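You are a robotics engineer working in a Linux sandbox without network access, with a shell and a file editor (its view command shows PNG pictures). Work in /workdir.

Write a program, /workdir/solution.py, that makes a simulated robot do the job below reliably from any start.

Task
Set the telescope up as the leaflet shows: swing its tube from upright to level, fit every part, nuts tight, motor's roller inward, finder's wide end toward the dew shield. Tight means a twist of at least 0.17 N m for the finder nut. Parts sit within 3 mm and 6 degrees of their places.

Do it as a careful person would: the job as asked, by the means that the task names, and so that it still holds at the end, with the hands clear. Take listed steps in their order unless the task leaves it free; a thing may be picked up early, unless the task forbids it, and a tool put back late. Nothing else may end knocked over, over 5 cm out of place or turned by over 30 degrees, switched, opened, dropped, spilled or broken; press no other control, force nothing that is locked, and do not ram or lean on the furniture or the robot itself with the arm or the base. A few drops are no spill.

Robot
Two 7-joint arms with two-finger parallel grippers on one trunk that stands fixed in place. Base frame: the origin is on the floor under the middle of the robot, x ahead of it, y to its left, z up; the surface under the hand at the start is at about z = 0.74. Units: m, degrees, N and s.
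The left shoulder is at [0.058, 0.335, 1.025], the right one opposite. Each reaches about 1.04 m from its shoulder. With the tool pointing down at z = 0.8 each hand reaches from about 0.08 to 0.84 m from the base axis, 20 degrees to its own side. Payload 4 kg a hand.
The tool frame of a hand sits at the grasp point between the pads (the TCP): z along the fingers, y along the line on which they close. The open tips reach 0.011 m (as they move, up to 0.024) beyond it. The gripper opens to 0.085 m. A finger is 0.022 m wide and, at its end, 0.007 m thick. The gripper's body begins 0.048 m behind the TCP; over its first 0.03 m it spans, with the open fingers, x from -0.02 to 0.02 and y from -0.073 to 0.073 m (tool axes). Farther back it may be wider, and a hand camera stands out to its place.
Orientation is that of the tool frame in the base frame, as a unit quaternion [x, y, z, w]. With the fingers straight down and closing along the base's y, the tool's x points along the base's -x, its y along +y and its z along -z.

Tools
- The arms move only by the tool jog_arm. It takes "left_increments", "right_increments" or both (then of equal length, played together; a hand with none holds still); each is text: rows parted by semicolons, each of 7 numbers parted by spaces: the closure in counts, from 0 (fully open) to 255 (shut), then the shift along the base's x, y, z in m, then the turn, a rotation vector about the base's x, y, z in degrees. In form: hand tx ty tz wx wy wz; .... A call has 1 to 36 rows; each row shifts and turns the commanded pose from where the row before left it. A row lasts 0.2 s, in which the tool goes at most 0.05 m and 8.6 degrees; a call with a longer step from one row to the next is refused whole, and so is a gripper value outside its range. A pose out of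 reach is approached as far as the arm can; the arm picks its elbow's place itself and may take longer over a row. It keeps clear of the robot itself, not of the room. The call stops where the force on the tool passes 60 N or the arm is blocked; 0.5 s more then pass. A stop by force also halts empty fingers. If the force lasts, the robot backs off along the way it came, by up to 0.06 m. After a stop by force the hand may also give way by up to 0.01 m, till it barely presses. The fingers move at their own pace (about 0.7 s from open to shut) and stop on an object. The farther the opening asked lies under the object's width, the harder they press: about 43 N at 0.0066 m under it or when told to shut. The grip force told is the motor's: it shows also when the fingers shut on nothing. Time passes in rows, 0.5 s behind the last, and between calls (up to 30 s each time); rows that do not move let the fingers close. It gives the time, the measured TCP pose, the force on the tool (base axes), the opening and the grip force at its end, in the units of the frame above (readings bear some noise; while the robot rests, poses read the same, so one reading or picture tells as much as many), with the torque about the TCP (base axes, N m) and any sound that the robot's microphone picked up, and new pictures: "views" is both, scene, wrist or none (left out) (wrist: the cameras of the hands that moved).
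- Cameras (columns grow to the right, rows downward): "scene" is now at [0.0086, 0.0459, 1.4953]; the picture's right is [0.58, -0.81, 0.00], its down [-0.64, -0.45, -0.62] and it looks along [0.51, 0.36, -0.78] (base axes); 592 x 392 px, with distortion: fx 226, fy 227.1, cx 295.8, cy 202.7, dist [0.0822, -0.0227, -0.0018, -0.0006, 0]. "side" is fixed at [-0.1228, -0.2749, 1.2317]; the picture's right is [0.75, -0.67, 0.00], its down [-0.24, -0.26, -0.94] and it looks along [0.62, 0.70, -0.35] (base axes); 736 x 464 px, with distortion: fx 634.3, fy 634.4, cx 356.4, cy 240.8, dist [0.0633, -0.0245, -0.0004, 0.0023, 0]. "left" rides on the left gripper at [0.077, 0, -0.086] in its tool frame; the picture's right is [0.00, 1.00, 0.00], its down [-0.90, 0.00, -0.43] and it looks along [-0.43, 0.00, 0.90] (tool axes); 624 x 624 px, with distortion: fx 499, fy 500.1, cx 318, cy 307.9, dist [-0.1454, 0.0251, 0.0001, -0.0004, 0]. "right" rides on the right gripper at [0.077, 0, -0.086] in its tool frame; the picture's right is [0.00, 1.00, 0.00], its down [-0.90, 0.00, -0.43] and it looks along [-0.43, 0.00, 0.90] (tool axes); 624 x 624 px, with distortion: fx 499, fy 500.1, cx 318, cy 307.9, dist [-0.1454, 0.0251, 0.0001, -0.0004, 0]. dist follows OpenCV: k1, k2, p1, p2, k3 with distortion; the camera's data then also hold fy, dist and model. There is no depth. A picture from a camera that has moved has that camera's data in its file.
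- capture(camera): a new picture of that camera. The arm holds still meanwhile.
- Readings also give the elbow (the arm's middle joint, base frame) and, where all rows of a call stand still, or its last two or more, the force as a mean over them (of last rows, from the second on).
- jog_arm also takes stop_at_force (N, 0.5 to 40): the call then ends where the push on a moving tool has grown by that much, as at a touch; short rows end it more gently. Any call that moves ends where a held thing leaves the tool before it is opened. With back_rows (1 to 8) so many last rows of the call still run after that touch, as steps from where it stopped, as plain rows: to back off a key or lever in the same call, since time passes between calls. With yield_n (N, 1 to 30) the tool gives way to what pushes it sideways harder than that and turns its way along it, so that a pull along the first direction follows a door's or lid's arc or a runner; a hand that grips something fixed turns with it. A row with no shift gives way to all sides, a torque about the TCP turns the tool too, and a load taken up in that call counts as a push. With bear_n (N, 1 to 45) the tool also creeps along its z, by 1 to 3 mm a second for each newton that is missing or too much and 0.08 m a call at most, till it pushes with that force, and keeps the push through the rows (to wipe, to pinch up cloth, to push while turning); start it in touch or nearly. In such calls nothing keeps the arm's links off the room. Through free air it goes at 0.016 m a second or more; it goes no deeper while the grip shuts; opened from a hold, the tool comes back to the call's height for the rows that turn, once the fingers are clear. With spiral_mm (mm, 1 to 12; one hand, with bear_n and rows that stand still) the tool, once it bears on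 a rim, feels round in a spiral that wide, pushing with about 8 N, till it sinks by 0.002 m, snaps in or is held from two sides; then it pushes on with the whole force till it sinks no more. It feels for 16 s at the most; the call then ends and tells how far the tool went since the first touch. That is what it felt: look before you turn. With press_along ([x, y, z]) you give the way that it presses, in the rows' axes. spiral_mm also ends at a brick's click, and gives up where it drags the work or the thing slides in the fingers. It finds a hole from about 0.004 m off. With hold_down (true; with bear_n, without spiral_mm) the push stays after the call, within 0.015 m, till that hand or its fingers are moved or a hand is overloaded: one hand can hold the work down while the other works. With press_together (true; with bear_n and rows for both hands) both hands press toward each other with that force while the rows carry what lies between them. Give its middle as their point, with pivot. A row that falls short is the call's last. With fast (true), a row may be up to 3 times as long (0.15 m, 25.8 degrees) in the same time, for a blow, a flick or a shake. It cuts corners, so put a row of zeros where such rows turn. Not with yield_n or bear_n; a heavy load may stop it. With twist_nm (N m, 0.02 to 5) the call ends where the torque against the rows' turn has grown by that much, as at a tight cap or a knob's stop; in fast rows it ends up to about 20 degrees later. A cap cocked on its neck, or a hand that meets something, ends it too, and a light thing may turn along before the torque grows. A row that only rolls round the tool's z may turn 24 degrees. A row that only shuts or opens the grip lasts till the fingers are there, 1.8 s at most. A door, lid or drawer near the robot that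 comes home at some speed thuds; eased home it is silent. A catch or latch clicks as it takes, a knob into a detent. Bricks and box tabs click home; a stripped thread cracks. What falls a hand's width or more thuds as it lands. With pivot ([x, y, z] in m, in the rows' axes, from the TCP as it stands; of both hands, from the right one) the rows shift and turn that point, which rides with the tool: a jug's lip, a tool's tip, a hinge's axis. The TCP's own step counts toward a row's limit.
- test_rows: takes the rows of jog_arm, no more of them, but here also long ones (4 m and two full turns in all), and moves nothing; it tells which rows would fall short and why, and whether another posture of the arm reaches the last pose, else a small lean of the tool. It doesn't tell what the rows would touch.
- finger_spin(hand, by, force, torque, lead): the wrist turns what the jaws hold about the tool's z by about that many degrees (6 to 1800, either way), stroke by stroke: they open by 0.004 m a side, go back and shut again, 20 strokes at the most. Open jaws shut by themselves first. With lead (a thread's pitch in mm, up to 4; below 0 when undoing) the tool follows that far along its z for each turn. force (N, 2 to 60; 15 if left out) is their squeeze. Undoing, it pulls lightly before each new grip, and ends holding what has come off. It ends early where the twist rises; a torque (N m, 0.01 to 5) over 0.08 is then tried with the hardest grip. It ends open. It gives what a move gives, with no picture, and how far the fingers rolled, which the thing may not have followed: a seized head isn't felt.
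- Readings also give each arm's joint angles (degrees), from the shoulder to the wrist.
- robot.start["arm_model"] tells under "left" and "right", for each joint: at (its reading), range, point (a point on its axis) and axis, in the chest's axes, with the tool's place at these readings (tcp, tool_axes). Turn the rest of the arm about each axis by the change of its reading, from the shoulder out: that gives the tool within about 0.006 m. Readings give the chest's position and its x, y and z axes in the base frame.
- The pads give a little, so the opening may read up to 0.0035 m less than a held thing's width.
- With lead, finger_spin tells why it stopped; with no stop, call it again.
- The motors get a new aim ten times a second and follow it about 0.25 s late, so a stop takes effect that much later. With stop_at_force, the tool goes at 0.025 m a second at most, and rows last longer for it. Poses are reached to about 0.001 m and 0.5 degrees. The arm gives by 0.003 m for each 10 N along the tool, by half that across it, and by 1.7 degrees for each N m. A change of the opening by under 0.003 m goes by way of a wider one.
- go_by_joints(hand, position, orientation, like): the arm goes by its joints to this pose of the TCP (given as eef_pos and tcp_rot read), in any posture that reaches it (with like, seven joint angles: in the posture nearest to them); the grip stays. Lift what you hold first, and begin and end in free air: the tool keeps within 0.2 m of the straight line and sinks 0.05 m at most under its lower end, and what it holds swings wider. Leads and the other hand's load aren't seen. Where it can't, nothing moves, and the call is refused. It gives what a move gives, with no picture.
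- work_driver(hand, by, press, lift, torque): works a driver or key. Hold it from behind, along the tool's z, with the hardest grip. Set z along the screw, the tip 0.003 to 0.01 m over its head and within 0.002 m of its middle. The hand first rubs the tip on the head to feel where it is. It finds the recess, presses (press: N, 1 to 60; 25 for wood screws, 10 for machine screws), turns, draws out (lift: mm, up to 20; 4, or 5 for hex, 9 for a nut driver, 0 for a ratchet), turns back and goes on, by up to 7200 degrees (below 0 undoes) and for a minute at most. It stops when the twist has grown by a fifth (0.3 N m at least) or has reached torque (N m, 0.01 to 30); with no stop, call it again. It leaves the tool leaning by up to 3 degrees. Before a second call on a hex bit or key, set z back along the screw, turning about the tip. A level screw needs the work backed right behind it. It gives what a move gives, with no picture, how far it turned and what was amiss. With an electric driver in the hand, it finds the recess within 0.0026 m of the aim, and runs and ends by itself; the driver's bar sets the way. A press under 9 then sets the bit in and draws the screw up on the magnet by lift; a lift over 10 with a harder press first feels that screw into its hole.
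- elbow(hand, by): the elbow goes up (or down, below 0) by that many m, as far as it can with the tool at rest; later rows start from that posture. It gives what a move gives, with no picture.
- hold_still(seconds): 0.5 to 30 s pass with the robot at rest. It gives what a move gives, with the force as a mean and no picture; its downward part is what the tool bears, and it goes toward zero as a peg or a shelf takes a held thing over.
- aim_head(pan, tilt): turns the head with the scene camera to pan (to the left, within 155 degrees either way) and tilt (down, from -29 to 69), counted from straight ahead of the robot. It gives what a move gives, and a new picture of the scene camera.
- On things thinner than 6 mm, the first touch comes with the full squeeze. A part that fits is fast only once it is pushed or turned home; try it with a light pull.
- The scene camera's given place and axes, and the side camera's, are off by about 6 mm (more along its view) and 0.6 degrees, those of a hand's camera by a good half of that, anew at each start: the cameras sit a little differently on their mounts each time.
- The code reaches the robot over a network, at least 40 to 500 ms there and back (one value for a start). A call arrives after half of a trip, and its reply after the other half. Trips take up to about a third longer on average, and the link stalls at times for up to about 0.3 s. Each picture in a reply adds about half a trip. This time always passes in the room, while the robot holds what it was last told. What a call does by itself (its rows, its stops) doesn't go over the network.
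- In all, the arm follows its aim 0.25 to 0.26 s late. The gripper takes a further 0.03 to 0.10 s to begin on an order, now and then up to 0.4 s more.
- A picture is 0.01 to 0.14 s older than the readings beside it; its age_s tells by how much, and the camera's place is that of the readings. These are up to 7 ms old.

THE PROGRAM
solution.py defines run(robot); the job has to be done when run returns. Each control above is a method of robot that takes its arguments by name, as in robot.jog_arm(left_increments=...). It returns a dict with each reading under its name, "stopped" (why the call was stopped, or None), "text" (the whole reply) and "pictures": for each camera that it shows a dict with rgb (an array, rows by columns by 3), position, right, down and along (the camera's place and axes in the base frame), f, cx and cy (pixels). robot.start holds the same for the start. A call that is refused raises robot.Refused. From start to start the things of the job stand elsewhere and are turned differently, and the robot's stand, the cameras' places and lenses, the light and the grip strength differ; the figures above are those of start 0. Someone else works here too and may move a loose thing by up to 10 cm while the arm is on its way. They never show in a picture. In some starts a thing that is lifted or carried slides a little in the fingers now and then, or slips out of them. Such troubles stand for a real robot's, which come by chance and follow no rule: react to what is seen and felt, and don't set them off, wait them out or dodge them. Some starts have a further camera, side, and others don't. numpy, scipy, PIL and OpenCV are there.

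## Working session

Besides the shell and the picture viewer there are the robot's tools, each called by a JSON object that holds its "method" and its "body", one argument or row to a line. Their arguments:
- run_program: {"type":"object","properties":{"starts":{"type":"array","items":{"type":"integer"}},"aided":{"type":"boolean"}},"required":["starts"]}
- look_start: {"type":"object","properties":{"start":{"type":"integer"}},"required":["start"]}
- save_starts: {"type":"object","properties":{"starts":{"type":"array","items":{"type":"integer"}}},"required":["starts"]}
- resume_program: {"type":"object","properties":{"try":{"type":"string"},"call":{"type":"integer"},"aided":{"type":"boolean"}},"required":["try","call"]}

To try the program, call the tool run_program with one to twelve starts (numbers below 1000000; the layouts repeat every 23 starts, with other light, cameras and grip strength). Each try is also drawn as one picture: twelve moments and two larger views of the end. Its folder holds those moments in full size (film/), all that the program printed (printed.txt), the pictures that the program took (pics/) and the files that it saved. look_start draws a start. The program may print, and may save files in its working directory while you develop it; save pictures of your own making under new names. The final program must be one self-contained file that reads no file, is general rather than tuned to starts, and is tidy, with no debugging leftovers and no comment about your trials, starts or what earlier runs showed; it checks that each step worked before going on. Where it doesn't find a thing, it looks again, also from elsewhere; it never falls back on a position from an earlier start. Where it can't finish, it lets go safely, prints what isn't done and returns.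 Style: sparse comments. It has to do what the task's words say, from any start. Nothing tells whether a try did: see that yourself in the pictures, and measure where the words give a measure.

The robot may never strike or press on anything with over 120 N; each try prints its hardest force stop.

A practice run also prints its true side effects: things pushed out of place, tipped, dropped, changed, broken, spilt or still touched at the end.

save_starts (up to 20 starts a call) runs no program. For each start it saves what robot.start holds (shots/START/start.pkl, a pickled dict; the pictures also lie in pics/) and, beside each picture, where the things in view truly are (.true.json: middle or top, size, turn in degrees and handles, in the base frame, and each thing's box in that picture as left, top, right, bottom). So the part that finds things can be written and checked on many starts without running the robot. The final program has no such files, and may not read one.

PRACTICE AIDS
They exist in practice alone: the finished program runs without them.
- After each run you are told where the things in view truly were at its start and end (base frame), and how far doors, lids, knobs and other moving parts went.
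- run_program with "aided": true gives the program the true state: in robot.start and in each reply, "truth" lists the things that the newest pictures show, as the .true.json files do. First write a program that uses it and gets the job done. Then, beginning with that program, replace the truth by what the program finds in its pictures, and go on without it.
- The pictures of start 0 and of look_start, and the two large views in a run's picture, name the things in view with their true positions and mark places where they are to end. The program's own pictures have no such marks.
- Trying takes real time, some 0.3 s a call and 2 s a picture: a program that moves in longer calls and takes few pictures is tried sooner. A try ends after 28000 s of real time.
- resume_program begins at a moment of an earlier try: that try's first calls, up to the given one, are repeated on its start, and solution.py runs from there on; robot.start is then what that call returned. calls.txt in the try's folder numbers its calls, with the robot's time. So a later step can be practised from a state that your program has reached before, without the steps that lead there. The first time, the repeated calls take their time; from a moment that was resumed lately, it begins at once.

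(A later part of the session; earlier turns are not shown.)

```bash
cd /workdir; mkdir -p dev; cat > dev/tab.py <<'E'
import json,glob,collections,pickle
T=collections.defaultdict(list)
for s in range(23):
    d={}
    for f in glob.glob(f'shots/{s}/pics/*.true.json'):
        for t in json.load(open(f))['things']:
            d[(t['name'],tuple(t['centre']))]=t
    st=pickle.load(open(f'shots/{s}/start.pkl','rb'))
    print(s,list(st['pictures']),st['left_eef_pos'],st['right_eef_pos'],st['head pan, tilt'],st['chest position'], st['left_joint angles'], st['right_joint angles'])
    for (n,c),t in d.items(): T[n].append((s,t))
for n in T:
    print(n)
    for s,t in T[n]:
        print('  ',s,t['centre'],t.get('size'),t.get('yaw'),t.get('tilt'),t.get('foot_top_z'),t.get('pivot',''),t.get('axis',''))
E
python3 dev/tab.py
```

```text
0 ['scene', 'right', 'left', 'side'] [0.4054, 0.5856, 1.0694] [0.3755, 0.0231, 1.0486] [35.4, 51.5] [-0.0001, -0.0, 1.0247] [-20.4, 16.7, 22.5, 83.2, -6.4, 81.3, -137.0] [50.5, 22.8, 3.7, 77.1, -1.5, 80.1, 133.2]
1 ['scene', 'right', 'left', 'side'] [0.4164, 0.4686, 1.0874] [0.4505, 0.0913, 1.0505] [32.0, 52.9] [-0.0001, -0.0, 1.0249] [3.9, 10.0, 31.0, 88.9, -5.2, 82.4, -152.6] [47.5, 38.1, 1.2, 51.1, -0.8, 90.8, 133.4]
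2 ['scene', 'right', 'left', 'side'] [0.3194, 0.4398, 1.112] [0.3735, 0.0472, 1.0671] [37.3, 57.7] [0.0, 0.0001, 1.0249] [-110.7, -14.4, -67.2, 97.2, -13.3, 88.4, -135.5] [49.9, 24.9, -0.4, 70.5, 0.2, 84.6, 129.7]
3 ['scene', 'right', 'left', 'side'] [0.4295, 0.5609, 1.0974] [0.3755, 0.0219, 0.9939] [45.8, 58.4] [-0.0, 0.0001, 1.0249] [-3.2, 19.2, 42.5, 78.0, -12.8, 87.7, -135.5] [47.6, 24.7, -0.4, 84.6, 0.2, 70.7, 131.9]
4 ['scene', 'right', 'left', 'side'] [0.3858, 0.4945, 1.1241] [0.3696, 0.0703, 0.994] [40.9, 48.7] [-0.0001, 0.0001, 1.0247] [-3.6, 6.8, 27.3, 85.5, -3.1, 88.4, -149.2] [52.0, 29.1, -0.3, 77.3, 0.1, 73.5, 127.8]
5 ['scene', 'right', 'left', 'side'] [0.3949, 0.4591, 1.1238] [0.3747, 0.0335, 1.0792] [56.4, 63.2] [0.0, 0.0002, 1.0248] [-5.0, 5.9, 18.6, 86.2, -1.9, 88.3, -156.4] [48.6, 23.4, -0.7, 70.6, 0.3, 85.9, 130.8]
6 ['scene', 'right', 'left', 'side'] [0.3778, 0.5003, 1.1241] [0.4538, 0.0749, 1.039] [44.0, 45.3] [-0.0003, -0.0, 1.0248] [-4.6, 6.2, 27.4, 86.2, -2.8, 88.3, -148.1] [45.8, 36.5, 0.3, 56.0, -0.2, 87.4, 134.5]
7 ['scene', 'right', 'left', 'side'] [0.2994, 0.4534, 1.1072] [0.3753, 0.025, 1.0334] [47.2, 52.1] [-0.0, -0.0001, 1.0247] [-53.2, -5.9, -22.4, 100.2, -2.2, 85.2, -148.9] [48.0, 23.5, -0.4, 78.9, 0.1, 77.5, 131.7]
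8 ['scene', 'right', 'left', 'side'] [0.4369, 0.6124, 1.0453] [0.376, 0.0149, 1.0765] [41.1, 59.3] [0.0001, 0.0001, 1.0248] [-19.2, 23.6, 27.5, 78.8, -10.8, 80.2, -133.5] [48.1, 21.5, 1.2, 74.0, -0.4, 84.5, 133.1]
9 ['scene', 'right', 'left', 'side'] [0.4701, 0.5872, 1.0145] [0.3752, 0.0232, 1.0466] [42.5, 54.1] [-0.0, 0.0001, 1.0249] [-16.2, 26.2, 25.3, 80.2, -11.2, 76.0, -138.1] [47.6, 23.0, -0.7, 77.3, 0.3, 79.7, 131.8]
10 ['scene', 'right', 'left', 'side'] [0.3693, 0.5007, 1.0985] [0.3749, 0.0324, 1.0355] [31.6, 58.6] [-0.0001, -0.0001, 1.0247] [-6.4, 5.3, 25.5, 91.6, -2.3, 83.6, -147.9] [51.6, 24.1, 4.3, 77.6, -1.8, 78.4, 132.7]
11 ['scene', 'right', 'left', 'side'] [0.4329, 0.4764, 1.1243] [0.3755, 0.0218, 1.0373] [46.7, 55.0] [-0.0, 0.0001, 1.0248] [21.0, 15.9, 58.8, 80.2, -13.6, 91.3, -143.6] [47.6, 23.1, -0.5, 78.9, 0.2, 78.0, 132.0]
12 ['scene', 'right', 'left', 'side'] [0.3579, 0.5436, 1.0519] [0.3762, 0.0108, 1.1095] [34.4, 55.1] [0.0001, 0.0, 1.0248] [-15.7, 8.5, 23.6, 96.7, -3.5, 75.5, -140.0] [49.3, 20.9, 3.6, 69.0, -1.3, 90.2, 134.1]
13 ['scene', 'right', 'left', 'side'] [0.5042, 0.5583, 1.0244] [0.4541, 0.0723, 1.071] [33.0, 59.1] [-0.0002, 0.0001, 1.0248] [-0.3, 31.6, 47.1, 76.1, -22.8, 81.9, -133.8] [46.7, 36.2, 2.9, 50.8, -1.7, 93.0, 135.6]
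14 ['scene', 'right', 'left', 'side'] [0.3821, 0.504, 1.1239] [0.3747, 0.0338, 1.0853] [46.6, 52.9] [-0.0, -0.0, 1.0247] [-7.5, 6.9, 24.6, 85.2, -2.9, 88.5, -148.0] [52.0, 23.3, 5.0, 69.7, -2.0, 87.1, 132.6]
15 ['scene', 'right', 'left', 'side'] [0.4363, 0.4502, 1.1196] [0.3744, 0.0361, 1.0828] [40.8, 54.8] [0.0, 0.0001, 1.0246] [15.3, 12.5, 43.3, 81.7, -8.5, 89.1, -152.6] [52.4, 23.6, 5.2, 69.8, -2.1, 86.8, 132.5]
16 ['scene', 'right', 'left', 'side'] [0.3578, 0.5448, 1.1041] [0.37, 0.0678, 0.9938] [43.8, 55.4] [0.0, -0.0001, 1.0248] [-15.2, 7.3, 24.2, 88.4, -3.0, 84.9, -140.5] [52.4, 28.8, 0.8, 77.8, -0.4, 73.4, 128.5]
17 ['scene', 'right', 'left', 'side'] [0.4029, 0.5315, 1.124] [0.4525, 0.0824, 1.0734] [32.0, 60.8] [-0.0001, 0.0, 1.0247] [-0.3, 12.6, 39.7, 80.3, -8.0, 89.9, -140.7] [46.8, 37.3, 1.2, 48.3, -0.7, 94.3, 134.1]
18 ['scene', 'right', 'left', 'side'] [0.4999, 0.5623, 1.0257] [0.3763, 0.0047, 1.0789] [50.7, 55.5] [0.0002, 0.0001, 1.0249] [-4.9, 29.6, 39.0, 76.1, -18.4, 80.6, -136.8] [46.3, 20.5, -0.2, 75.1, 0.1, 84.4, 133.5]
19 ['scene', 'right', 'left', 'side'] [0.4252, 0.6132, 1.0472] [0.3761, 0.0107, 1.0892] [28.2, 52.8] [-0.0001, 0.0001, 1.0249] [-24.5, 21.7, 20.1, 80.1, -7.4, 79.5, -135.4] [47.7, 21.0, 1.1, 72.5, -0.4, 86.5, 133.4]
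20 ['scene', 'right', 'left', 'side'] [0.4706, 0.5697, 1.0659] [0.4535, 0.0768, 1.0581] [46.2, 62.4] [0.0002, -0.0, 1.0247] [-5.5, 25.5, 40.6, 75.0, -16.3, 85.3, -135.5] [46.1, 36.7, 0.5, 52.3, -0.3, 91.0, 134.3]
21 ['scene', 'right', 'left', 'side'] [0.2998, 0.4532, 1.1208] [0.4516, 0.0864, 1.0751] [40.7, 54.2] [-0.0001, -0.0, 1.0249] [-50.8, -5.9, -20.2, 97.9, -2.1, 87.7, -149.2] [47.0, 37.8, 0.9, 47.2, -0.5, 95.0, 133.7]
22 ['scene', 'right', 'left', 'side'] [0.4228, 0.6014, 1.079] [0.3763, 0.0082, 1.0651] [34.5, 54.0] [-0.0001, -0.0, 1.0247] [-19.6, 20.1, 25.9, 77.3, -8.7, 84.6, -135.0] [48.9, 21.0, 3.3, 76.8, -1.2, 82.2, 134.3]
roller motor
   0 [0.397, 0.689, 0.77] [0.042, 0.052, 0.042] -158.0 0 [0.749, 0.791]  
   1 [0.503, 0.778, 0.77] [0.042, 0.052, 0.042] -108.0 0 [0.749, 0.791]  
   2 [0.437, 0.765, 0.77] [0.042, 0.052, 0.042] -88.0 0 [0.749, 0.791]  
   3 [0.352, 0.768, 0.761] [0.042, 0.052, 0.042] 114.0 0 [0.74, 0.782]  
   4 [0.272, 0.502, 0.77] [0.042, 0.052, 0.042] 53.0 0 [0.749, 0.791]  
   5 [0.318, 0.788, 0.77] [0.042, 0.052, 0.042] 22.0 0 [0.749, 0.791]  
   6 [0.645, 0.645, 0.761] [0.042, 0.052, 0.042] -109.0 0 [0.74, 0.782]  
   7 [0.291, 0.744, 0.77] [0.042, 0.052, 0.042] -80.0 0 [0.749, 0.791]  
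   8 [0.37, 0.817, 0.761] [0.042, 0.052, 0.042] 16.0 0 [0.74, 0.782]  
   9 [0.396, 0.655, 0.77] [0.042, 0.052, 0.042] 104.0 0 [0.749, 0.791]  
   10 [0.395, 0.71, 0.77] [0.042, 0.052, 0.042] 175.0 0 [0.749, 0.791]  
   11 [0.391, 0.768, 0.77] [0.042, 0.052, 0.042] 21.0 0 [0.749, 0.791]  
   12 [0.634, 0.4, 0.761] [0.042, 0.052, 0.042] 154.0 0 [0.74, 0.782]  
   13 [0.265, 0.667, 0.77] [0.042, 0.052, 0.042] -57.0 0 [0.749, 0.791]  
   14 [0.308, 0.787, 0.77] [0.042, 0.052, 0.042] 70.0 0 [0.749, 0.791]  
   15 [0.234, 0.551, 0.768] [0.042, 0.052, 0.042] -51.0 14 [0.739, 0.797]  
   16 [0.385, 0.919, 0.761] [0.042, 0.052, 0.042] -27.0 0 [0.74, 0.782]  
   17 [0.307, 0.682, 0.77] [0.042, 0.052, 0.042] -112.0 0 [0.749, 0.791]  
   18 [0.39, 0.706, 0.77] [0.042, 0.052, 0.042] -73.0 0 [0.749, 0.791]  
   19 [0.418, 0.609, 0.77] [0.042, 0.052, 0.042] -154.0 0 [0.749, 0.791]  
   20 [0.306, 0.415, 0.77] [0.042, 0.052, 0.042] -10.0 0 [0.749, 0.791]  
   21 [0.301, 0.697, 0.77] [0.042, 0.052, 0.042] -79.0 0 [0.749, 0.791]  
   22 [0.504, 0.885, 0.767] [0.042, 0.052, 0.042] 177.0 15 [0.74, 0.794]  
battery pack
   0 [0.361, 0.765, 0.766] [0.034, 0.058, 0.034] -123.0 0 [0.749, 0.783]  
   1 [0.415, 0.757, 0.766] [0.034, 0.058, 0.034] 144.0 0 [0.749, 0.783]  
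   2 [0.402, 0.691, 0.766] [0.034, 0.058, 0.034] 80.0 0 [0.749, 0.783]  
   3 [0.228, 0.556, 0.762] [0.034, 0.058, 0.034] -3.0 19 [0.74, 0.783]  
   4 [0.291, 0.741, 0.766] [0.034, 0.058, 0.034] 61.0 0 [0.749, 0.783]  
   5 [0.394, 0.79, 0.766] [0.034, 0.058, 0.034] -107.0 0 [0.749, 0.783]  
   6 [0.26, 0.786, 0.766] [0.034, 0.058, 0.034] 101.0 0 [0.749, 0.783]  
   7 [0.248, 0.941, 0.766] [0.034, 0.058, 0.034] -1.0 0 [0.749, 0.783]  
   8 [0.3, 0.722, 0.766] [0.034, 0.058, 0.034] -34.0 0 [0.749, 0.783]  
   9 [0.507, 0.786, 0.763] [0.034, 0.058, 0.034] -16.0 11 [0.74, 0.786]  
   10 [0.312, 0.658, 0.766] [0.034, 0.058, 0.034] -76.0 0 [0.749, 0.783]  
   11 [0.304, 0.859, 0.766] [0.034, 0.058, 0.034] -124.0 0 [0.749, 0.783]  
   12 [0.287, 0.656, 0.766] [0.034, 0.058, 0.034] 77.0 0 [0.749, 0.783]  
   13 [0.252, 0.565, 0.766] [0.034, 0.058, 0.034] 72.0 0 [0.749, 0.783]  
   14 [0.401, 0.757, 0.766] [0.034, 0.058, 0.034] 119.0 0 [0.749, 0.783]  
   15 [0.346, 0.676, 0.766] [0.034, 0.058, 0.034] -3.0 0 [0.749, 0.783]  
   16 [0.409, 0.765, 0.766] [0.034, 0.058, 0.034] -85.0 0 [0.749, 0.783]  
   17 [0.375, 0.777, 0.765] [0.034, 0.058, 0.034] 174.0 16 [0.74, 0.79]  
   18 [0.451, 0.94, 0.762] [0.034, 0.058, 0.034] -102.0 20 [0.74, 0.784]  
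   19 [0.408, 0.684, 0.766] [0.034, 0.058, 0.034] 115.0 0 [0.749, 0.783]  
   20 [0.302, 0.748, 0.762] [0.034, 0.058, 0.034] 144.0 9 [0.74, 0.784]  
   21 [0.383, 0.744, 0.766] [0.034, 0.058, 0.034] -58.0 0 [0.749, 0.783]  
   22 [0.337, 0.59, 0.766] [0.034, 0.058, 0.034] -35.0 0 [0.749, 0.783]  
keypad
   0 [0.395, 0.575, 0.76] [0.04, 0.07, 0.022] 0.0 0 [0.749, 0.771]  
   1 [0.353, 0.623, 0.76] [0.04, 0.07, 0.022] 100.0 0 [0.749, 0.771]  
   2 [0.286, 0.601, 0.76] [0.04, 0.07, 0.022] 153.0 0 [0.749, 0.771]  
   3 [0.253, 0.645, 0.76] [0.04, 0.07, 0.022] 2.0 0 [0.749, 0.771]  
   4 [0.271, 0.61, 0.76] [0.04, 0.07, 0.022] 44.0 0 [0.749, 0.771]  
   5 [0.3, 0.61, 0.76] [0.04, 0.07, 0.022] -121.0 0 [0.749, 0.771]  
   6 [0.251, 0.647, 0.76] [0.04, 0.07, 0.022] -58.0 0 [0.749, 0.771]  
   7 [0.299, 0.614, 0.76] [0.04, 0.07, 0.022] 0.0 0 [0.749, 0.771]  
   8 [0.312, 0.584, 0.76] [0.04, 0.07, 0.022] -76.0 0 [0.749, 0.771]  
   9 [0.31, 0.588, 0.76] [0.04, 0.07, 0.022] -111.0 0 [0.749, 0.771]  
   10 [0.593, 0.381, 0.756] [0.04, 0.07, 0.022] 40.0 8 [0.74, 0.772]  
   11 [0.237, 0.439, 0.758] [0.04, 0.07, 0.022] -165.0 15 [0.74, 0.776]  
   12 [0.359, 0.721, 0.76] [0.04, 0.07, 0.022] 86.0 0 [0.749, 0.771]  
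   13 [0.259, 0.457, 0.76] [0.04, 0.07, 0.022] 33.0 0 [0.749, 0.771]  
   14 [0.302, 0.614, 0.76] [0.04, 0.07, 0.022] -103.0 0 [0.749, 0.771]  
   15 [0.246, 0.663, 0.76] [0.04, 0.07, 0.022] -147.0 0 [0.749, 0.771]  
   16 [0.303, 0.63, 0.76] [0.04, 0.07, 0.022] -81.0 0 [0.749, 0.771]  
   17 [0.375, 0.499, 0.76] [0.04, 0.07, 0.022] 176.0 0 [0.749, 0.771]  
   18 [0.713, 0.664, 0.751] [0.04, 0.07, 0.022] -118.0 0 [0.74, 0.762]  
   19 [0.404, 0.54, 0.76] [0.04, 0.07, 0.022] -83.0 0 [0.749, 0.771]  
   20 [0.288, 0.499, 0.76] [0.04, 0.07, 0.022] 96.0 0 [0.749, 0.771]  
   21 [0.339, 0.496, 0.76] [0.04, 0.07, 0.022] -143.0 0 [0.749, 0.771]  
   22 [0.327, 0.354, 0.76] [0.04, 0.07, 0.022] 63.0 0 [0.749, 0.771]  
blue eyepiece
   0 [0.724, 0.232, 0.769] [0.037, 0.037, 0.058] -163.0 0 [0.74, 0.798]  
   1 [0.635, 0.049, 0.76] [0.037, 0.037, 0.058] -44.0 80 [0.734, 0.786]  
   2 [0.338, 0.067, 0.778] [0.037, 0.037, 0.058] 179.0 0 [0.749, 0.807]  
   3 [0.634, 0.113, 0.758] [0.037, 0.037, 0.058] -81.0 90 [0.736, 0.78]  
   4 [0.62, 0.163, 0.769] [0.037, 0.037, 0.058] 52.0 0 [0.74, 0.798]  
   5 [0.597, 0.151, 0.778] [0.037, 0.037, 0.058] 72.0 0 [0.749, 0.807]  
   6 [0.597, 0.469, 0.769] [0.037, 0.037, 0.058] -78.0 0 [0.74, 0.798]  
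   7 [0.426, 0.376, 0.778] [0.037, 0.037, 0.058] 21.0 0 [0.749, 0.807]  
   8 [0.679, 0.304, 0.758] [0.037, 0.037, 0.058] 86.0 90 [0.736, 0.78]  
   9 [0.302, 0.204, 0.778] [0.037, 0.037, 0.058] 123.0 0 [0.749, 0.807]  
   10 [0.604, -0.019, 0.769] [0.037, 0.037, 0.058] 110.0 0 [0.74, 0.798]  
   11 [0.638, 0.392, 0.769] [0.037, 0.037, 0.058] -136.0 0 [0.74, 0.798]  
   12 [0.554, 0.174, 0.778] [0.037, 0.037, 0.058] -78.0 0 [0.749, 0.807]  
   13 [0.43, 0.162, 0.778] [0.037, 0.037, 0.058] -107.0 0 [0.749, 0.807]  
   14 [0.497, 0.083, 0.759] [0.037, 0.037, 0.058] -174.0 90 [0.735, 0.782]  
   15 [0.376, 0.029, 0.759] [0.037, 0.037, 0.058] -178.0 90 [0.734, 0.783]  
   16 [0.302, 0.326, 0.778] [0.037, 0.037, 0.058] -21.0 0 [0.749, 0.807]  
   17 [0.512, 0.097, 0.778] [0.037, 0.037, 0.058] -94.0 0 [0.749, 0.807]  
   18 [0.592, 0.231, 0.778] [0.037, 0.037, 0.058] -163.0 0 [0.749, 0.807]  
   19 [0.452, 0.129, 0.778] [0.037, 0.037, 0.058] -132.0 0 [0.749, 0.807]  
   20 [0.649, 0.379, 0.769] [0.037, 0.037, 0.058] -153.0 0 [0.74, 0.798]  
   21 [0.718, 0.183, 0.769] [0.037, 0.037, 0.058] 33.0 0 [0.74, 0.798]  
   22 [0.535, 0.264, 0.778] [0.037, 0.037, 0.058] -46.0 0 [0.749, 0.807]  
green eyepiece
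   0 [0.765, 0.425, 0.766] [0.037, 0.037, 0.052] 141.0 0 [0.74, 0.792]  
   1 [0.35, 0.185, 0.775] [0.037, 0.037, 0.052] -51.0 0 [0.749, 0.801]  
   2 [0.643, 0.297, 0.766] [0.037, 0.037, 0.052] 12.0 0 [0.74, 0.792]  
   3 [0.351, 0.138, 0.775] [0.037, 0.037, 0.052] -55.0 0 [0.749, 0.801]  
   4 [0.3, 0.111, 0.775] [0.037, 0.037, 0.052] -109.0 0 [0.749, 0.801]  
   5 [0.343, 0.216, 0.775] [0.037, 0.037, 0.052] -97.0 0 [0.749, 0.801]  
   6 [0.458, 0.209, 0.775] [0.037, 0.037, 0.052] 168.0 0 [0.749, 0.801]  
   7 [0.303, 0.324, 0.775] [0.037, 0.037, 0.052] 17.0 0 [0.749, 0.801]  
   8 [0.658, 0.067, 0.759] [0.037, 0.037, 0.052] 98.0 90 [0.739, 0.778]  
   9 [0.301, 0.076, 0.775] [0.037, 0.037, 0.052] 80.0 0 [0.749, 0.801]  
   10 [0.357, 0.141, 0.775] [0.037, 0.037, 0.052] -117.0 0 [0.749, 0.801]  
   11 [0.309, 0.3, 0.775] [0.037, 0.037, 0.052] 124.0 0 [0.749, 0.801]  
   12 [0.299, 0.172, 0.775] [0.037, 0.037, 0.052] -167.0 0 [0.749, 0.801]  
   13 [0.605, 0.132, 0.766] [0.037, 0.037, 0.052] 54.0 0 [0.74, 0.792]  
   14 [0.315, 0.526, 0.775] [0.037, 0.037, 0.052] 81.0 0 [0.749, 0.801]  
   15 [0.511, 0.221, 0.775] [0.037, 0.037, 0.052] -110.0 0 [0.749, 0.801]  
   16 [0.34, 0.51, 0.775] [0.037, 0.037, 0.052] -65.0 0 [0.749, 0.801]  
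   17 [0.686, 0.402, 0.766] [0.037, 0.037, 0.052] 156.0 0 [0.74, 0.792]  
   18 [0.529, 0.242, 0.775] [0.037, 0.037, 0.052] -4.0 0 [0.749, 0.801]  
   19 [0.547, -0.051, 0.758] [0.037, 0.037, 0.052] 1.0 90 [0.732, 0.784]  
   20 [0.273, 0.317, 0.775] [0.037, 0.037, 0.052] -172.0 0 [0.749, 0.801]  
   21 [0.582, 0.078, 0.775] [0.037, 0.037, 0.052] 142.0 0 [0.749, 0.801]  
   22 [0.504, 0.102, 0.766] [0.037, 0.037, 0.052] 26.0 0 [0.74, 0.792]  
red eyepiece
   0 [0.445, 0.115, 0.782] [0.037, 0.037, 0.066] 139.0 0 [0.749, 0.815]  
   1 [0.385, 0.296, 0.782] [0.037, 0.037, 0.066] 173.0 0 [0.749, 0.815]  
   2 [0.25, 0.094, 0.782] [0.037, 0.037, 0.066] 136.0 0 [0.749, 0.815]  
   3 [0.517, 0.021, 0.782] [0.037, 0.037, 0.066] 34.0 0 [0.749, 0.815]  
   4 [0.346, 0.001, 0.773] [0.037, 0.037, 0.066] 128.0 0 [0.74, 0.806]  
   5 [0.307, 0.477, 0.782] [0.037, 0.037, 0.066] -175.0 0 [0.749, 0.815]  
   6 [0.264, 0.22, 0.782] [0.037, 0.037, 0.066] -70.0 0 [0.749, 0.815]  
   7 [0.63, 0.429, 0.773] [0.037, 0.037, 0.066] -19.0 0 [0.74, 0.806]  
   8 [0.517, 0.012, 0.773] [0.037, 0.037, 0.066] 34.0 0 [0.74, 0.806]  
   9 [0.336, 0.279, 0.782] [0.037, 0.037, 0.066] -26.0 0 [0.749, 0.815]  
   10 [0.384, -0.04, 0.773] [0.037, 0.037, 0.066] -141.0 0 [0.74, 0.806]  
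   11 [0.411, 0.256, 0.782] [0.037, 0.037, 0.066] 146.0 0 [0.749, 0.815]  
   12 [0.336, 0.042, 0.773] [0.037, 0.037, 0.066] -176.0 0 [0.74, 0.806]  
   13 [0.659, 0.298, 0.773] [0.037, 0.037, 0.066] 50.0 0 [0.74, 0.806]  
   14 [0.433, 0.065, 0.773] [0.037, 0.037, 0.066] -111.0 0 [0.74, 0.806]  
   15 [0.551, 0.107, 0.782] [0.037, 0.037, 0.066] -178.0 0 [0.749, 0.815]  
   16 [0.473, 0.269, 0.782] [0.037, 0.037, 0.066] 168.0 0 [0.749, 0.815]  
   17 [0.319, 0.1, 0.782] [0.037, 0.037, 0.066] 50.0 0 [0.749, 0.815]  
   18 [0.372, 0.347, 0.782] [0.037, 0.037, 0.066] 33.0 0 [0.749, 0.815]  
   19 [0.591, 0.143, 0.782] [0.037, 0.037, 0.066] 12.0 0 [0.749, 0.815]  
   20 [0.295, 0.203, 0.782] [0.037, 0.037, 0.066] -42.0 0 [0.749, 0.815]  
   21 [0.415, 0.139, 0.782] [0.037, 0.037, 0.066] -17.0 0 [0.749, 0.815]  
< truncated lines 167-196 >
..., 0.032, 0.022] -126.0 0 [0.74, 0.762]  
   4 [0.255, 0.209, 0.76] [0.032, 0.032, 0.022] 159.0 0 [0.749, 0.771]  
   5 [0.33, 0.136, 0.756] [0.032, 0.032, 0.022] 148.0 20 [0.738, 0.774]  
   6 [0.339, 0.282, 0.76] [0.032, 0.032, 0.022] -58.0 0 [0.749, 0.771]  
   7 [0.284, 0.487, 0.76] [0.032, 0.032, 0.022] 59.0 0 [0.749, 0.771]  
   8 [0.357, 0.173, 0.76] [0.032, 0.032, 0.022] -29.0 0 [0.749, 0.771]  
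   9 [0.417, 0.042, 0.757] [0.032, 0.032, 0.022] -114.0 28 [0.738, 0.776]  
   10 [0.598, 0.212, 0.751] [0.032, 0.032, 0.022] 84.0 0 [0.74, 0.762]  
   11 [0.636, 0.492, 0.751] [0.032, 0.032, 0.022] 33.0 0 [0.74, 0.762]  
   12 [0.381, 0.16, 0.76] [0.032, 0.032, 0.022] 18.0 0 [0.749, 0.771]  
   13 [0.318, 0.05, 0.76] [0.032, 0.032, 0.022] 15.0 0 [0.749, 0.771]  
   14 [0.619, 0.146, 0.757] [0.032, 0.032, 0.022] -45.0 26 [0.74, 0.774]  
   15 [0.348, 0.23, 0.76] [0.032, 0.032, 0.022] 102.0 0 [0.749, 0.771]  
   16 [0.318, 0.423, 0.76] [0.032, 0.032, 0.022] -25.0 0 [0.749, 0.771]  
   17 [0.468, 0.17, 0.76] [0.032, 0.032, 0.022] -113.0 0 [0.749, 0.771]  
   18 [0.708, 0.453, 0.751] [0.032, 0.032, 0.022] -114.0 0 [0.74, 0.762]  
   19 [0.383, 0.09, 0.76] [0.032, 0.032, 0.022] 114.0 0 [0.749, 0.771]  
   20 [0.467, -0.009, 0.757] [0.032, 0.032, 0.022] 75.0 27 [0.738, 0.776]  
   21 [0.703, 0.336, 0.751] [0.032, 0.032, 0.022] -157.0 0 [0.74, 0.762]  
   22 [0.402, 0.107, 0.751] [0.032, 0.032, 0.022] 23.0 0 [0.74, 0.762]  
dew shield
   0 [0.62, 0.725, 0.781] [0.059, 0.059, 0.06] -4.0 90 [0.752, 0.811]  
   1 [0.62, 0.725, 0.781] [0.059, 0.059, 0.06] -8.0 90 [0.752, 0.811]  
   2 [0.52, 0.675, 0.781] [0.059, 0.059, 0.06] -6.0 90 [0.752, 0.811]  
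   3 [0.52, 0.625, 0.781] [0.059, 0.059, 0.06] 1.0 90 [0.752, 0.811]  
   4 [0.52, 0.675, 0.781] [0.059, 0.059, 0.06] -5.0 90 [0.752, 0.811]  
   5 [0.57, 0.775, 0.781] [0.059, 0.059, 0.06] -3.0 90 [0.752, 0.811]  
   6 [0.52, 0.825, 0.781] [0.059, 0.059, 0.06] 2.0 90 [0.752, 0.811]  
   7 [0.52, 0.925, 0.781] [0.059, 0.059, 0.06] -1.0 90 [0.752, 0.811]  
   8 [0.57, 0.675, 0.781] [0.059, 0.059, 0.06] -1.0 90 [0.752, 0.811]  
   9 [0.57, 0.675, 0.781] [0.059, 0.059, 0.06] -4.0 90 [0.752, 0.811]  
   10 [0.52, 0.625, 0.781] [0.059, 0.059, 0.06] -9.0 90 [0.752, 0.811]  
   11 [0.52, 0.825, 0.781] [0.059, 0.059, 0.06] -5.0 90 [0.752, 0.811]  
   12 [0.52, 0.725, 0.781] [0.059, 0.059, 0.06] 1.0 90 [0.752, 0.811]  
   13 [0.52, 0.625, 0.781] [0.059, 0.059, 0.06] -4.0 90 [0.752, 0.811]  
   14 [0.57, 0.775, 0.781] [0.059, 0.059, 0.06] -6.0 90 [0.752, 0.811]  
   15 [0.52, 0.725, 0.781] [0.059, 0.059, 0.06] 0.0 90 [0.752, 0.811]  
   16 [0.57, 0.775, 0.781] [0.059, 0.059, 0.06] -1.0 90 [0.752, 0.811]  
   17 [0.57, 0.675, 0.781] [0.059, 0.059, 0.06] -6.0 90 [0.752, 0.811]  
   18 [0.62, 0.825, 0.781] [0.059, 0.059, 0.06] -2.0 90 [0.752, 0.811]  
   19 [0.62, 0.625, 0.781] [0.059, 0.059, 0.06] -6.0 90 [0.752, 0.811]  
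   20 [0.52, 0.625, 0.781] [0.059, 0.059, 0.06] 1.0 90 [0.752, 0.811]  
   21 [0.57, 0.675, 0.781] [0.059, 0.059, 0.06] -7.0 90 [0.752, 0.811]  
   22 [0.57, 0.775, 0.781] [0.059, 0.059, 0.06] -2.0 90 [0.752, 0.811]  
finder bracket
   0 [0.372, 0.472, 0.764] [0.122, 0.024, 0.03] 164.0 0 [0.749, 0.779]  
   1 [0.374, 0.464, 0.764] [0.122, 0.024, 0.03] -46.0 0 [0.749, 0.779]  
   2 [0.279, 0.413, 0.764] [0.122, 0.024, 0.03] 109.0 0 [0.749, 0.779]  
   3 [0.298, 0.376, 0.764] [0.122, 0.024, 0.03] 113.0 0 [0.749, 0.779]  
   4 [0.499, 0.167, 0.764] [0.122, 0.024, 0.03] -4.0 0 [0.749, 0.779]  
   5 [0.33, 0.363, 0.764] [0.122, 0.024, 0.03] 1.0 0 [0.749, 0.779]  
   6 [0.309, 0.44, 0.764] [0.122, 0.024, 0.03] 79.0 0 [0.749, 0.779]  
   7 [0.227, 0.753, 0.755] [0.122, 0.024, 0.03] -89.0 0 [0.74, 0.77]  
   8 [0.324, 0.386, 0.764] [0.122, 0.024, 0.03] 175.0 0 [0.749, 0.779]  
   9 [0.345, 0.38, 0.764] [0.122, 0.024, 0.03] -90.0 0 [0.749, 0.779]  
   10 [0.295, 0.33, 0.764] [0.122, 0.024, 0.03] -90.0 0 [0.749, 0.779]  
   11 [0.272, 0.666, 0.764] [0.122, 0.024, 0.03] -97.0 0 [0.749, 0.779]  
   12 [0.308, 0.469, 0.764] [0.122, 0.024, 0.03] -117.0 0 [0.749, 0.779]  
   13 [0.295, 0.33, 0.764] [0.122, 0.024, 0.03] -90.0 0 [0.749, 0.779]  
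   14 [0.298, 0.268, 0.764] [0.122, 0.024, 0.03] -116.0 0 [0.749, 0.779]  
   15 [0.307, 0.441, 0.764] [0.122, 0.024, 0.03] -73.0 0 [0.749, 0.779]  
   16 [0.387, 0.718, 0.764] [0.122, 0.024, 0.03] -1.0 0 [0.749, 0.779]  
   17 [0.415, 0.645, 0.764] [0.122, 0.024, 0.03] -17.0 0 [0.749, 0.779]  
   18 [0.395, 0.482, 0.764] [0.122, 0.024, 0.03] -74.0 0 [0.749, 0.779]  
   19 [0.358, 0.271, 0.764] [0.122, 0.024, 0.03] 57.0 0 [0.749, 0.779]  
   20 [0.247, 0.027, 0.764] [0.122, 0.024, 0.03] -76.0 0 [0.749, 0.779]  
   21 [0.349, 0.255, 0.764] [0.122, 0.024, 0.03] -67.0 0 [0.749, 0.779]  
   22 [0.345, 0.48, 0.764] [0.122, 0.024, 0.03] -90.0 0 [0.749, 0.779]  
finder scope
   0 [0.521, 0.88, 0.763] [0.096, 0.027, 0.046] 88.0 0 [0.74, 0.786]  
   1 [0.617, 0.817, 0.772] [0.096, 0.027, 0.046] -59.0 0 [0.749, 0.794]  
   2 [0.262, 0.732, 0.772] [0.096, 0.027, 0.046] -50.0 0 [0.749, 0.794]  
   3 [0.394, 0.615, 0.772] [0.096, 0.027, 0.046] -34.0 0 [0.749, 0.794]  
   4 [0.424, 0.717, 0.772] [0.096, 0.027, 0.046] -32.0 0 [0.749, 0.794]  
   5 [0.457, 0.904, 0.763] [0.096, 0.027, 0.046] 75.0 0 [0.74, 0.786]  
   6 [0.358, 0.85, 0.772] [0.096, 0.027, 0.046] -156.0 0 [0.749, 0.794]  
   7 [0.48, 1.076, 0.763] [0.096, 0.027, 0.046] -125.0 0 [0.74, 0.786]  
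   8 [0.594, 0.815, 0.763] [0.096, 0.027, 0.046] -79.0 0 [0.74, 0.786]  
   9 [0.392, 0.835, 0.763] [0.096, 0.027, 0.046] -180.0 0 [0.74, 0.786]  
   10 [0.278, 0.466, 0.772] [0.096, 0.027, 0.046] -52.0 0 [0.749, 0.794]  
   11 [0.425, 0.862, 0.772] [0.096, 0.027, 0.046] -100.0 0 [0.749, 0.794]  
   12 [0.333, 0.775, 0.772] [0.096, 0.027, 0.046] 177.0 0 [0.749, 0.794]  
   13 [0.379, 0.796, 0.763] [0.096, 0.027, 0.046] -74.0 0 [0.74, 0.786]  
   14 [0.403, 0.894, 0.763] [0.096, 0.027, 0.046] -104.0 0 [0.74, 0.786]  
   15 [0.307, 0.877, 0.763] [0.096, 0.027, 0.046] -161.0 0 [0.74, 0.786]  
   16 [0.656, 0.504, 0.763] [0.096, 0.027, 0.046] -81.0 0 [0.74, 0.786]  
   17 [0.555, 0.799, 0.75] [0.096, 0.027, 0.046] -2.0 77 [0.729, 0.771]  
   18 [0.578, 0.938, 0.763] [0.096, 0.027, 0.046] 3.0 0 [0.74, 0.786]  
   19 [0.528, 0.681, 0.772] [0.096, 0.027, 0.046] 84.0 0 [0.749, 0.794]  
   20 [0.426, 0.664, 0.772] [0.096, 0.027, 0.046] 38.0 0 [0.749, 0.794]  
   21 [0.511, 0.703, 0.772] [0.096, 0.027, 0.046] 92.0 0 [0.749, 0.794]  
   22 [0.33, 0.728, 0.772] [0.096, 0.027, 0.046] -63.0 0 [0.749, 0.794]  
finder nut
   0 [0.331, 0.254, 0.752] [0.025, 0.025, 0.015] -93.0 90 [0.737, 0.767]  
   0 [0.352, 0.195, 0.756] [0.025, 0.025, 0.015] 0.0 0 [0.749, 0.764]  
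   1 [0.678, 0.268, 0.747] [0.025, 0.025, 0.015] -144.0 0 [0.74, 0.755]  
   1 [0.559, 0.144, 0.756] [0.025, 0.025, 0.015] -21.0 0 [0.749, 0.764]  
   2 [0.272, 0.513, 0.756] [0.025, 0.025, 0.015] 35.0 0 [0.749, 0.764]  
   2 [0.327, 0.004, 0.747] [0.025, 0.025, 0.015] -101.0 0 [0.74, 0.755]  
   3 [0.246, 0.252, 0.756] [0.025, 0.025, 0.015] 112.0 0 [0.749, 0.764]  
   3 [0.359, 0.069, 0.756] [0.025, 0.025, 0.015] 155.0 0 [0.749, 0.764]  
   4 [0.294, 0.414, 0.756] [0.025, 0.025, 0.015] 137.0 0 [0.749, 0.764]  
   4 [0.306, 0.274, 0.756] [0.025, 0.025, 0.015] 118.0 0 [0.749, 0.764]  
   5 [0.401, 0.263, 0.756] [0.025, 0.025, 0.015] 61.0 0 [0.749, 0.764]  
   5 [0.493, 0.154, 0.756] [0.025, 0.025, 0.015] -114.0 0 [0.749, 0.764]  
   6 [0.322, 0.191, 0.751] [0.025, 0.025, 0.015] -19.0 44 [0.735, 0.767]  
   6 [0.608, 0.217, 0.747] [0.025, 0.025, 0.015] 47.0 0 [0.74, 0.755]  
   7 [0.331, 0.375, 0.756] [0.025, 0.025, 0.015] -163.0 0 [0.749, 0.764]  
   7 [0.633, 0.615, 0.747] [0.025, 0.025, 0.015] -110.0 0 [0.74, 0.755]  
   8 [0.285, 0.112, 0.749] [0.025, 0.025, 0.015] 32.0 18 [0.737, 0.762]  
   8 [0.299, 0.336, 0.756] [0.025, 0.025, 0.015] -53.0 0 [0.749, 0.764]  
   9 [0.664, 0.314, 0.747] [0.025, 0.025, 0.015] 135.0 0 [0.74, 0.755]  
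   9 [0.505, 0.103, 0.756] [0.025, 0.025, 0.015] -53.0 0 [0.749, 0.764]  
   10 [0.23, 0.147, 0.747] [0.025, 0.025, 0.015] 143.0 0 [0.74, 0.755]  
   10 [0.501, 0.084, 0.756] [0.025, 0.025, 0.015] 144.0 0 [0.749, 0.764]  
   11 [0.548, 0.353, 0.756] [0.025, 0.025, 0.015] 31.0 0 [0.749, 0.764]  
   11 [0.373, 0.192, 0.751] [0.025, 0.025, 0.015] -12.0 49 [0.735, 0.768]  
   12 [0.558, 0.241, 0.756] [0.025, 0.025, 0.015] 51.0 0 [0.749, 0.764]  
   12 [0.237, 0.545, 0.751] [0.025, 0.025, 0.015] 158.0 48 [0.735, 0.768]  
   13 [0.38, 0.032, 0.756] [0.025, 0.025, 0.015] 134.0 0 [0.749, 0.764]  
   13 [0.375, 0.12, 0.756] [0.025, 0.025, 0.015] -152.0 0 [0.749, 0.764]  
   14 [0.665, 0.321, 0.747] [0.025, 0.025, 0.015] 116.0 0 [0.74, 0.755]  
   14 [0.536, 0.151, 0.756] [0.025, 0.025, 0.015] 150.0 0 [0.749, 0.764]  
   15 [0.327, 0.289, 0.756] [0.025, 0.025, 0.015] -10.0 0 [0.749, 0.764]  
   15 [0.611, 0.215, 0.747] [0.025, 0.025, 0.015] 76.0 0 [0.74, 0.755]  
   16 [0.406, 0.315, 0.756] [0.025, 0.025, 0.015] -22.0 0 [0.749, 0.764]  
   16 [0.697, 0.154, 0.747] [0.025, 0.025, 0.015] -164.0 0 [0.74, 0.755]  
   17 [0.285, 0.34, 0.749] [0.025, 0.025, 0.015] -37.0 19 [0.737, 0.762]  
   17 [0.351, 0.429, 0.756] [0.025, 0.025, 0.015] 174.0 0 [0.749, 0.764]  
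   18 [0.428, 0.624, 0.756] [0.025, 0.025, 0.015] -137.0 0 [0.749, 0.764]  
   18 [0.436, 0.368, 0.756] [0.025, 0.025, 0.015] -114.0 0 [0.749, 0.764]  
   19 [0.334, 0.429, 0.749] [0.025, 0.025, 0.015] -64.0 17 [0.737, 0.761]  
   19 [0.658, 0.1, 0.756] [0.025, 0.025, 0.015] -158.0 0 [0.749, 0.764]  
   20 [0.517, 0.062, 0.756] [0.025, 0.025, 0.015] 17.0 0 [0.749, 0.764]  
   20 [0.371, 0.128, 0.756] [0.025, 0.025, 0.015] 12.0 0 [0.749, 0.764]  
   21 [0.514, 0.103, 0.756] [0.025, 0.025, 0.015] -77.0 0 [0.749, 0.764]  
   21 [0.278, 0.392, 0.747] [0.025, 0.025, 0.015] -176.0 0 [0.74, 0.755]  
   22 [0.674, 0.486, 0.747] [0.025, 0.025, 0.015] 174.0 0 [0.74, 0.755]  
   22 [0.678, 0.389, 0.747] [0.025, 0.025, 0.015] -119.0 0 [0.74, 0.755]  
telescope tube
   0 [0.588, 0.462, 0.956] None None None None [0.59, 0.46, 0.949] [1.0, 0.0, 0.0]
   1 [0.587, 0.462, 0.956] None None None None [0.59, 0.46, 0.949] [1.0, 0.0, 0.0]
   2 [0.488, 0.412, 0.956] None None None None [0.49, 0.41, 0.949] [1.0, 0.0, 0.0]
   3 [0.487, 0.362, 0.956] None None None None [0.49, 0.36, 0.949] [1.0, 0.0, 0.0]
   4 [0.488, 0.412, 0.956] None None None None [0.49, 0.41, 0.949] [1.0, 0.0, 0.0]
   5 [0.538, 0.512, 0.956] None None None None [0.54, 0.51, 0.949] [1.0, 0.0, 0.0]
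   6 [0.487, 0.562, 0.956] None None None None [0.49, 0.56, 0.949] [1.0, 0.0, 0.0]
   7 [0.487, 0.662, 0.956] None None None None [0.49, 0.66, 0.949] [1.0, 0.0, 0.0]
   8 [0.537, 0.412, 0.956] None None None None [0.54, 0.41, 0.949] [1.0, 0.0, 0.0]
   9 [0.537, 0.412, 0.956] None None None None [0.54, 0.41, 0.949] [1.0, 0.0, 0.0]
   10 [0.488, 0.362, 0.956] None None None None [0.49, 0.36, 0.949] [1.0, 0.0, 0.0]
   11 [0.487, 0.562, 0.956] None None None None [0.49, 0.56, 0.949] [1.0, 0.0, 0.0]
   12 [0.488, 0.462, 0.956] None None None None [0.49, 0.46, 0.949] [1.0, 0.0, 0.0]
   13 [0.488, 0.362, 0.956] None None None None [0.49, 0.36, 0.949] [1.0, 0.0, 0.0]
   14 [0.538, 0.512, 0.956] None None None None [0.54, 0.51, 0.949] [1.0, 0.0, 0.0]
   15 [0.488, 0.462, 0.956] None None None None [0.49, 0.46, 0.949] [1.0, 0.0, 0.0]
   16 [0.537, 0.512, 0.956] None None None None [0.54, 0.51, 0.949] [1.0, 0.0, 0.0]
   17 [0.538, 0.412, 0.956] None None None None [0.54, 0.41, 0.949] [1.0, 0.0, 0.0]
   18 [0.587, 0.562, 0.956] None None None None [0.59, 0.56, 0.949] [1.0, 0.0, 0.0]
   19 [0.587, 0.362, 0.956] None None None None [0.59, 0.36, 0.949] [1.0, 0.0, 0.0]
   20 [0.488, 0.362, 0.956] None None None None [0.49, 0.36, 0.949] [1.0, 0.0, 0.0]
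   21 [0.537, 0.412, 0.956] None None None None [0.54, 0.41, 0.949] [1.0, 0.0, 0.0]
   22 [0.538, 0.512, 0.956] None None None None [0.54, 0.51, 0.949] [1.0, 0.0, 0.0]
telescope stand
   0 [0.55, 0.46, 0.857] [0.32, 0.18, 0.216] -90.0 0 [0.749, 0.965]  
   1 [0.55, 0.46, 0.857] [0.32, 0.18, 0.216] -90.0 0 [0.749, 0.965]  
   2 [0.45, 0.41, 0.857] [0.32, 0.18, 0.216] -90.0 0 [0.749, 0.965]  
   3 [0.45, 0.36, 0.857] [0.32, 0.18, 0.216] -90.0 0 [0.749, 0.965]  
   4 [0.45, 0.41, 0.857] [0.32, 0.18, 0.216] -90.0 0 [0.749, 0.965]  
   5 [0.5, 0.51, 0.857] [0.32, 0.18, 0.216] -90.0 0 [0.749, 0.965]  
   8 [0.5, 0.41, 0.857] [0.32, 0.18, 0.216] -90.0 0 [0.749, 0.965]  
   9 [0.5, 0.41, 0.857] [0.32, 0.18, 0.216] -90.0 0 [0.749, 0.965]  
   10 [0.45, 0.36, 0.857] [0.32, 0.18, 0.216] -90.0 0 [0.749, 0.965]  
   11 [0.45, 0.56, 0.857] [0.32, 0.18, 0.216] -90.0 0 [0.749, 0.965]  
   12 [0.45, 0.46, 0.857] [0.32, 0.18, 0.216] -90.0 0 [0.749, 0.965]  
   13 [0.45, 0.36, 0.857] [0.32, 0.18, 0.216] -90.0 0 [0.749, 0.965]  
   14 [0.5, 0.51, 0.857] [0.32, 0.18, 0.216] -90.0 0 [0.749, 0.965]  
   15 [0.45, 0.46, 0.857] [0.32, 0.18, 0.216] -90.0 0 [0.749, 0.965]  
   16 [0.5, 0.51, 0.857] [0.32, 0.18, 0.216] -90.0 0 [0.749, 0.965]  
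   17 [0.5, 0.41, 0.857] [0.32, 0.18, 0.216] -90.0 0 [0.749, 0.965]  
   18 [0.55, 0.56, 0.857] [0.32, 0.18, 0.216] -90.0 0 [0.749, 0.965]  
   19 [0.55, 0.36, 0.857] [0.32, 0.18, 0.216] -90.0 0 [0.749, 0.965]  
   20 [0.45, 0.36, 0.857] [0.32, 0.18, 0.216] -90.0 0 [0.749, 0.965]  
   21 [0.5, 0.41, 0.857] [0.32, 0.18, 0.216] -90.0 0 [0.749, 0.965]  
   22 [0.5, 0.51, 0.857] [0.32, 0.18, 0.216] -90.0 0 [0.749, 0.965]  
telescope board
   0 [0.505, 0.46, 0.75] [0.72, 0.32, 0.021] -90.0 0 [0.74, 0.761]  
   1 [0.505, 0.46, 0.75] [0.72, 0.32, 0.021] -90.0 0 [0.74, 0.761]  
   2 [0.405, 0.41, 0.75] [0.72, 0.32, 0.021] -90.0 0 [0.74, 0.761]  
   5 [0.455, 0.51, 0.75] [0.72, 0.32, 0.021] -90.0 0 [0.74, 0.761]  
   8 [0.455, 0.41, 0.75] [0.72, 0.32, 0.021] -90.0 0 [0.74, 0.761]  
   9 [0.455, 0.41, 0.75] [0.72, 0.32, 0.021] -90.0 0 [0.74, 0.761]  
   12 [0.405, 0.46, 0.75] [0.72, 0.32, 0.021] -90.0 0 [0.74, 0.761]  
   14 [0.455, 0.51, 0.75] [0.72, 0.32, 0.021] -90.0 0 [0.74, 0.761]  
   15 [0.405, 0.46, 0.75] [0.72, 0.32, 0.021] -90.0 0 [0.74, 0.761]  
   18 [0.505, 0.56, 0.75] [0.72, 0.32, 0.021] -90.0 0 [0.74, 0.761]  
   19 [0.505, 0.36, 0.75] [0.72, 0.32, 0.021] -90.0 0 [0.74, 0.761]  
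   22 [0.455, 0.51, 0.75] [0.72, 0.32, 0.021] -90.0 0 [0.74, 0.761]  
yellow lead
   3 [0.563, -0.098, 0.743] None None None None  
   4 [0.563, -0.048, 0.743] None None None None  
   6 [0.563, 0.102, 0.743] None None None None  
   7 [0.563, 0.202, 0.743] None None None None  
   10 [0.563, -0.098, 0.743] None None None None  
   16 [0.613, 0.052, 0.743] None None None None  
   17 [0.613, -0.048, 0.743] None None None None  
   21 [0.613, -0.048, 0.743] None None None None  
red lead
   6 [0.563, -0.023, 0.743] None None None None  
   7 [0.563, 0.077, 0.743] None None None None  
   11 [0.563, -0.023, 0.743] None None None None  
telescope leaflet
   13 [0.732, 0.673, 0.873] [0.42, 0.193, 0.265] -100.0 0 [0.74, 1.005]  
   20 [0.706, 0.733, 0.873] [0.42, 0.193, 0.265] -89.0 0 [0.74, 1.005]  
```

```bash
cd /workdir
cat > dev/base0.py <<'E'
import numpy as np, cv2, pickle
from scipy.spatial.transform import Rotation as Rot
def RV(v): return Rot.from_rotvec(np.radians(v)).as_matrix()
DOWN=np.diag([-1.,1,-1])
CAMP=np.array([0.077,0,-0.086]); CAMR=np.array([[0,1,0],[-0.9022,0,-0.4313],[-0.4313,0,0.9022]]).T
class B:
    def __init__(s,robot):
        s.r=robot; s.last=robot.start; s.g={'left':0,'right':0}; s.n=0
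    def pose(s,h):
        return np.array(s.last[h+'_eef_pos']),Rot.from_quat(s.last[h+'_tcp_rot']).as_matrix()
    def move(s,h,p,R=None,g=None,step=0.04,astep=8,**kw):
        p0,R0=s.pose(h)
        if R is None: R=R0
        if g is not None: s.g[h]=g
        d=np.array(p)-p0; w=np.degrees(Rot.from_matrix(R@R0.T).as_rotvec())
        n=int(max(1,np.ceil(np.linalg.norm(d)/step),np.ceil(np.linalg.norm(w)/astep)))
        row='%d %.5f %.5f %.5f %.3f %.3f %.3f'%(s.g[h],*(d/n),*(w/n))
        while n>0:
            k=min(n,36); n-=k
            s.last=s.r.jog_arm(**{h+'_increments':';'.join([row]*k)},**kw)
        p1,R1=s.pose(h)
        print(h,'->',np.round(p,4),'err',np.round((p1-p)*1000,1),np.round(np.degrees(Rot.from_matrix(R1@R.T).as_rotvec()),1),s.last['stopped'],s.last[h+'_joint angles'])
        return s.last
    def camto(s,h,target,along,dist,xhint):
        a=np.array(along,float); a/=np.linalg.norm(a)
        r=np.cross(xhint,a); r/=np.linalg.norm(r); d=np.cross(a,r)
        Rc=np.stack([r,d,a],1); R=Rc@CAMR.T
        p=np.array(target)-a*dist-R@CAMP
        return s.move(h,p,R)
    def snap(s,c,name):
        o=s.r.capture(camera=c); pic=o['pictures'][c]
        pickle.dump(o,open(name+'.pkl','wb'))
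        cv2.imwrite(name+'.png',pic['rgb'][...,::-1])
        return pic
E
cat dev/base0.py > solution.py; cat >> solution.py <<'E'
def run(robot):
    b=B(robot)
    h='left'
    b.move(h,[0.42,0.72,1.12])
    for i,(t,d) in enumerate([([0.80,0.77,0.88],0.42),([0.80,0.87,0.93],0.27),([0.80,0.77,0.93],0.27),([0.80,0.67,0.93],0.27),([0.76,0.87,0.84],0.27),([0.76,0.77,0.84],0.27),([0.76,0.67,0.84],0.27)]):
        b.camto(h,t,[0.8,0,-0.6],d,[0,0,1])
        b.snap(h,'leaf%d'%i)
    print(b.last['text'])
    print(b.last.keys())
E
```

```text
(no output)
```

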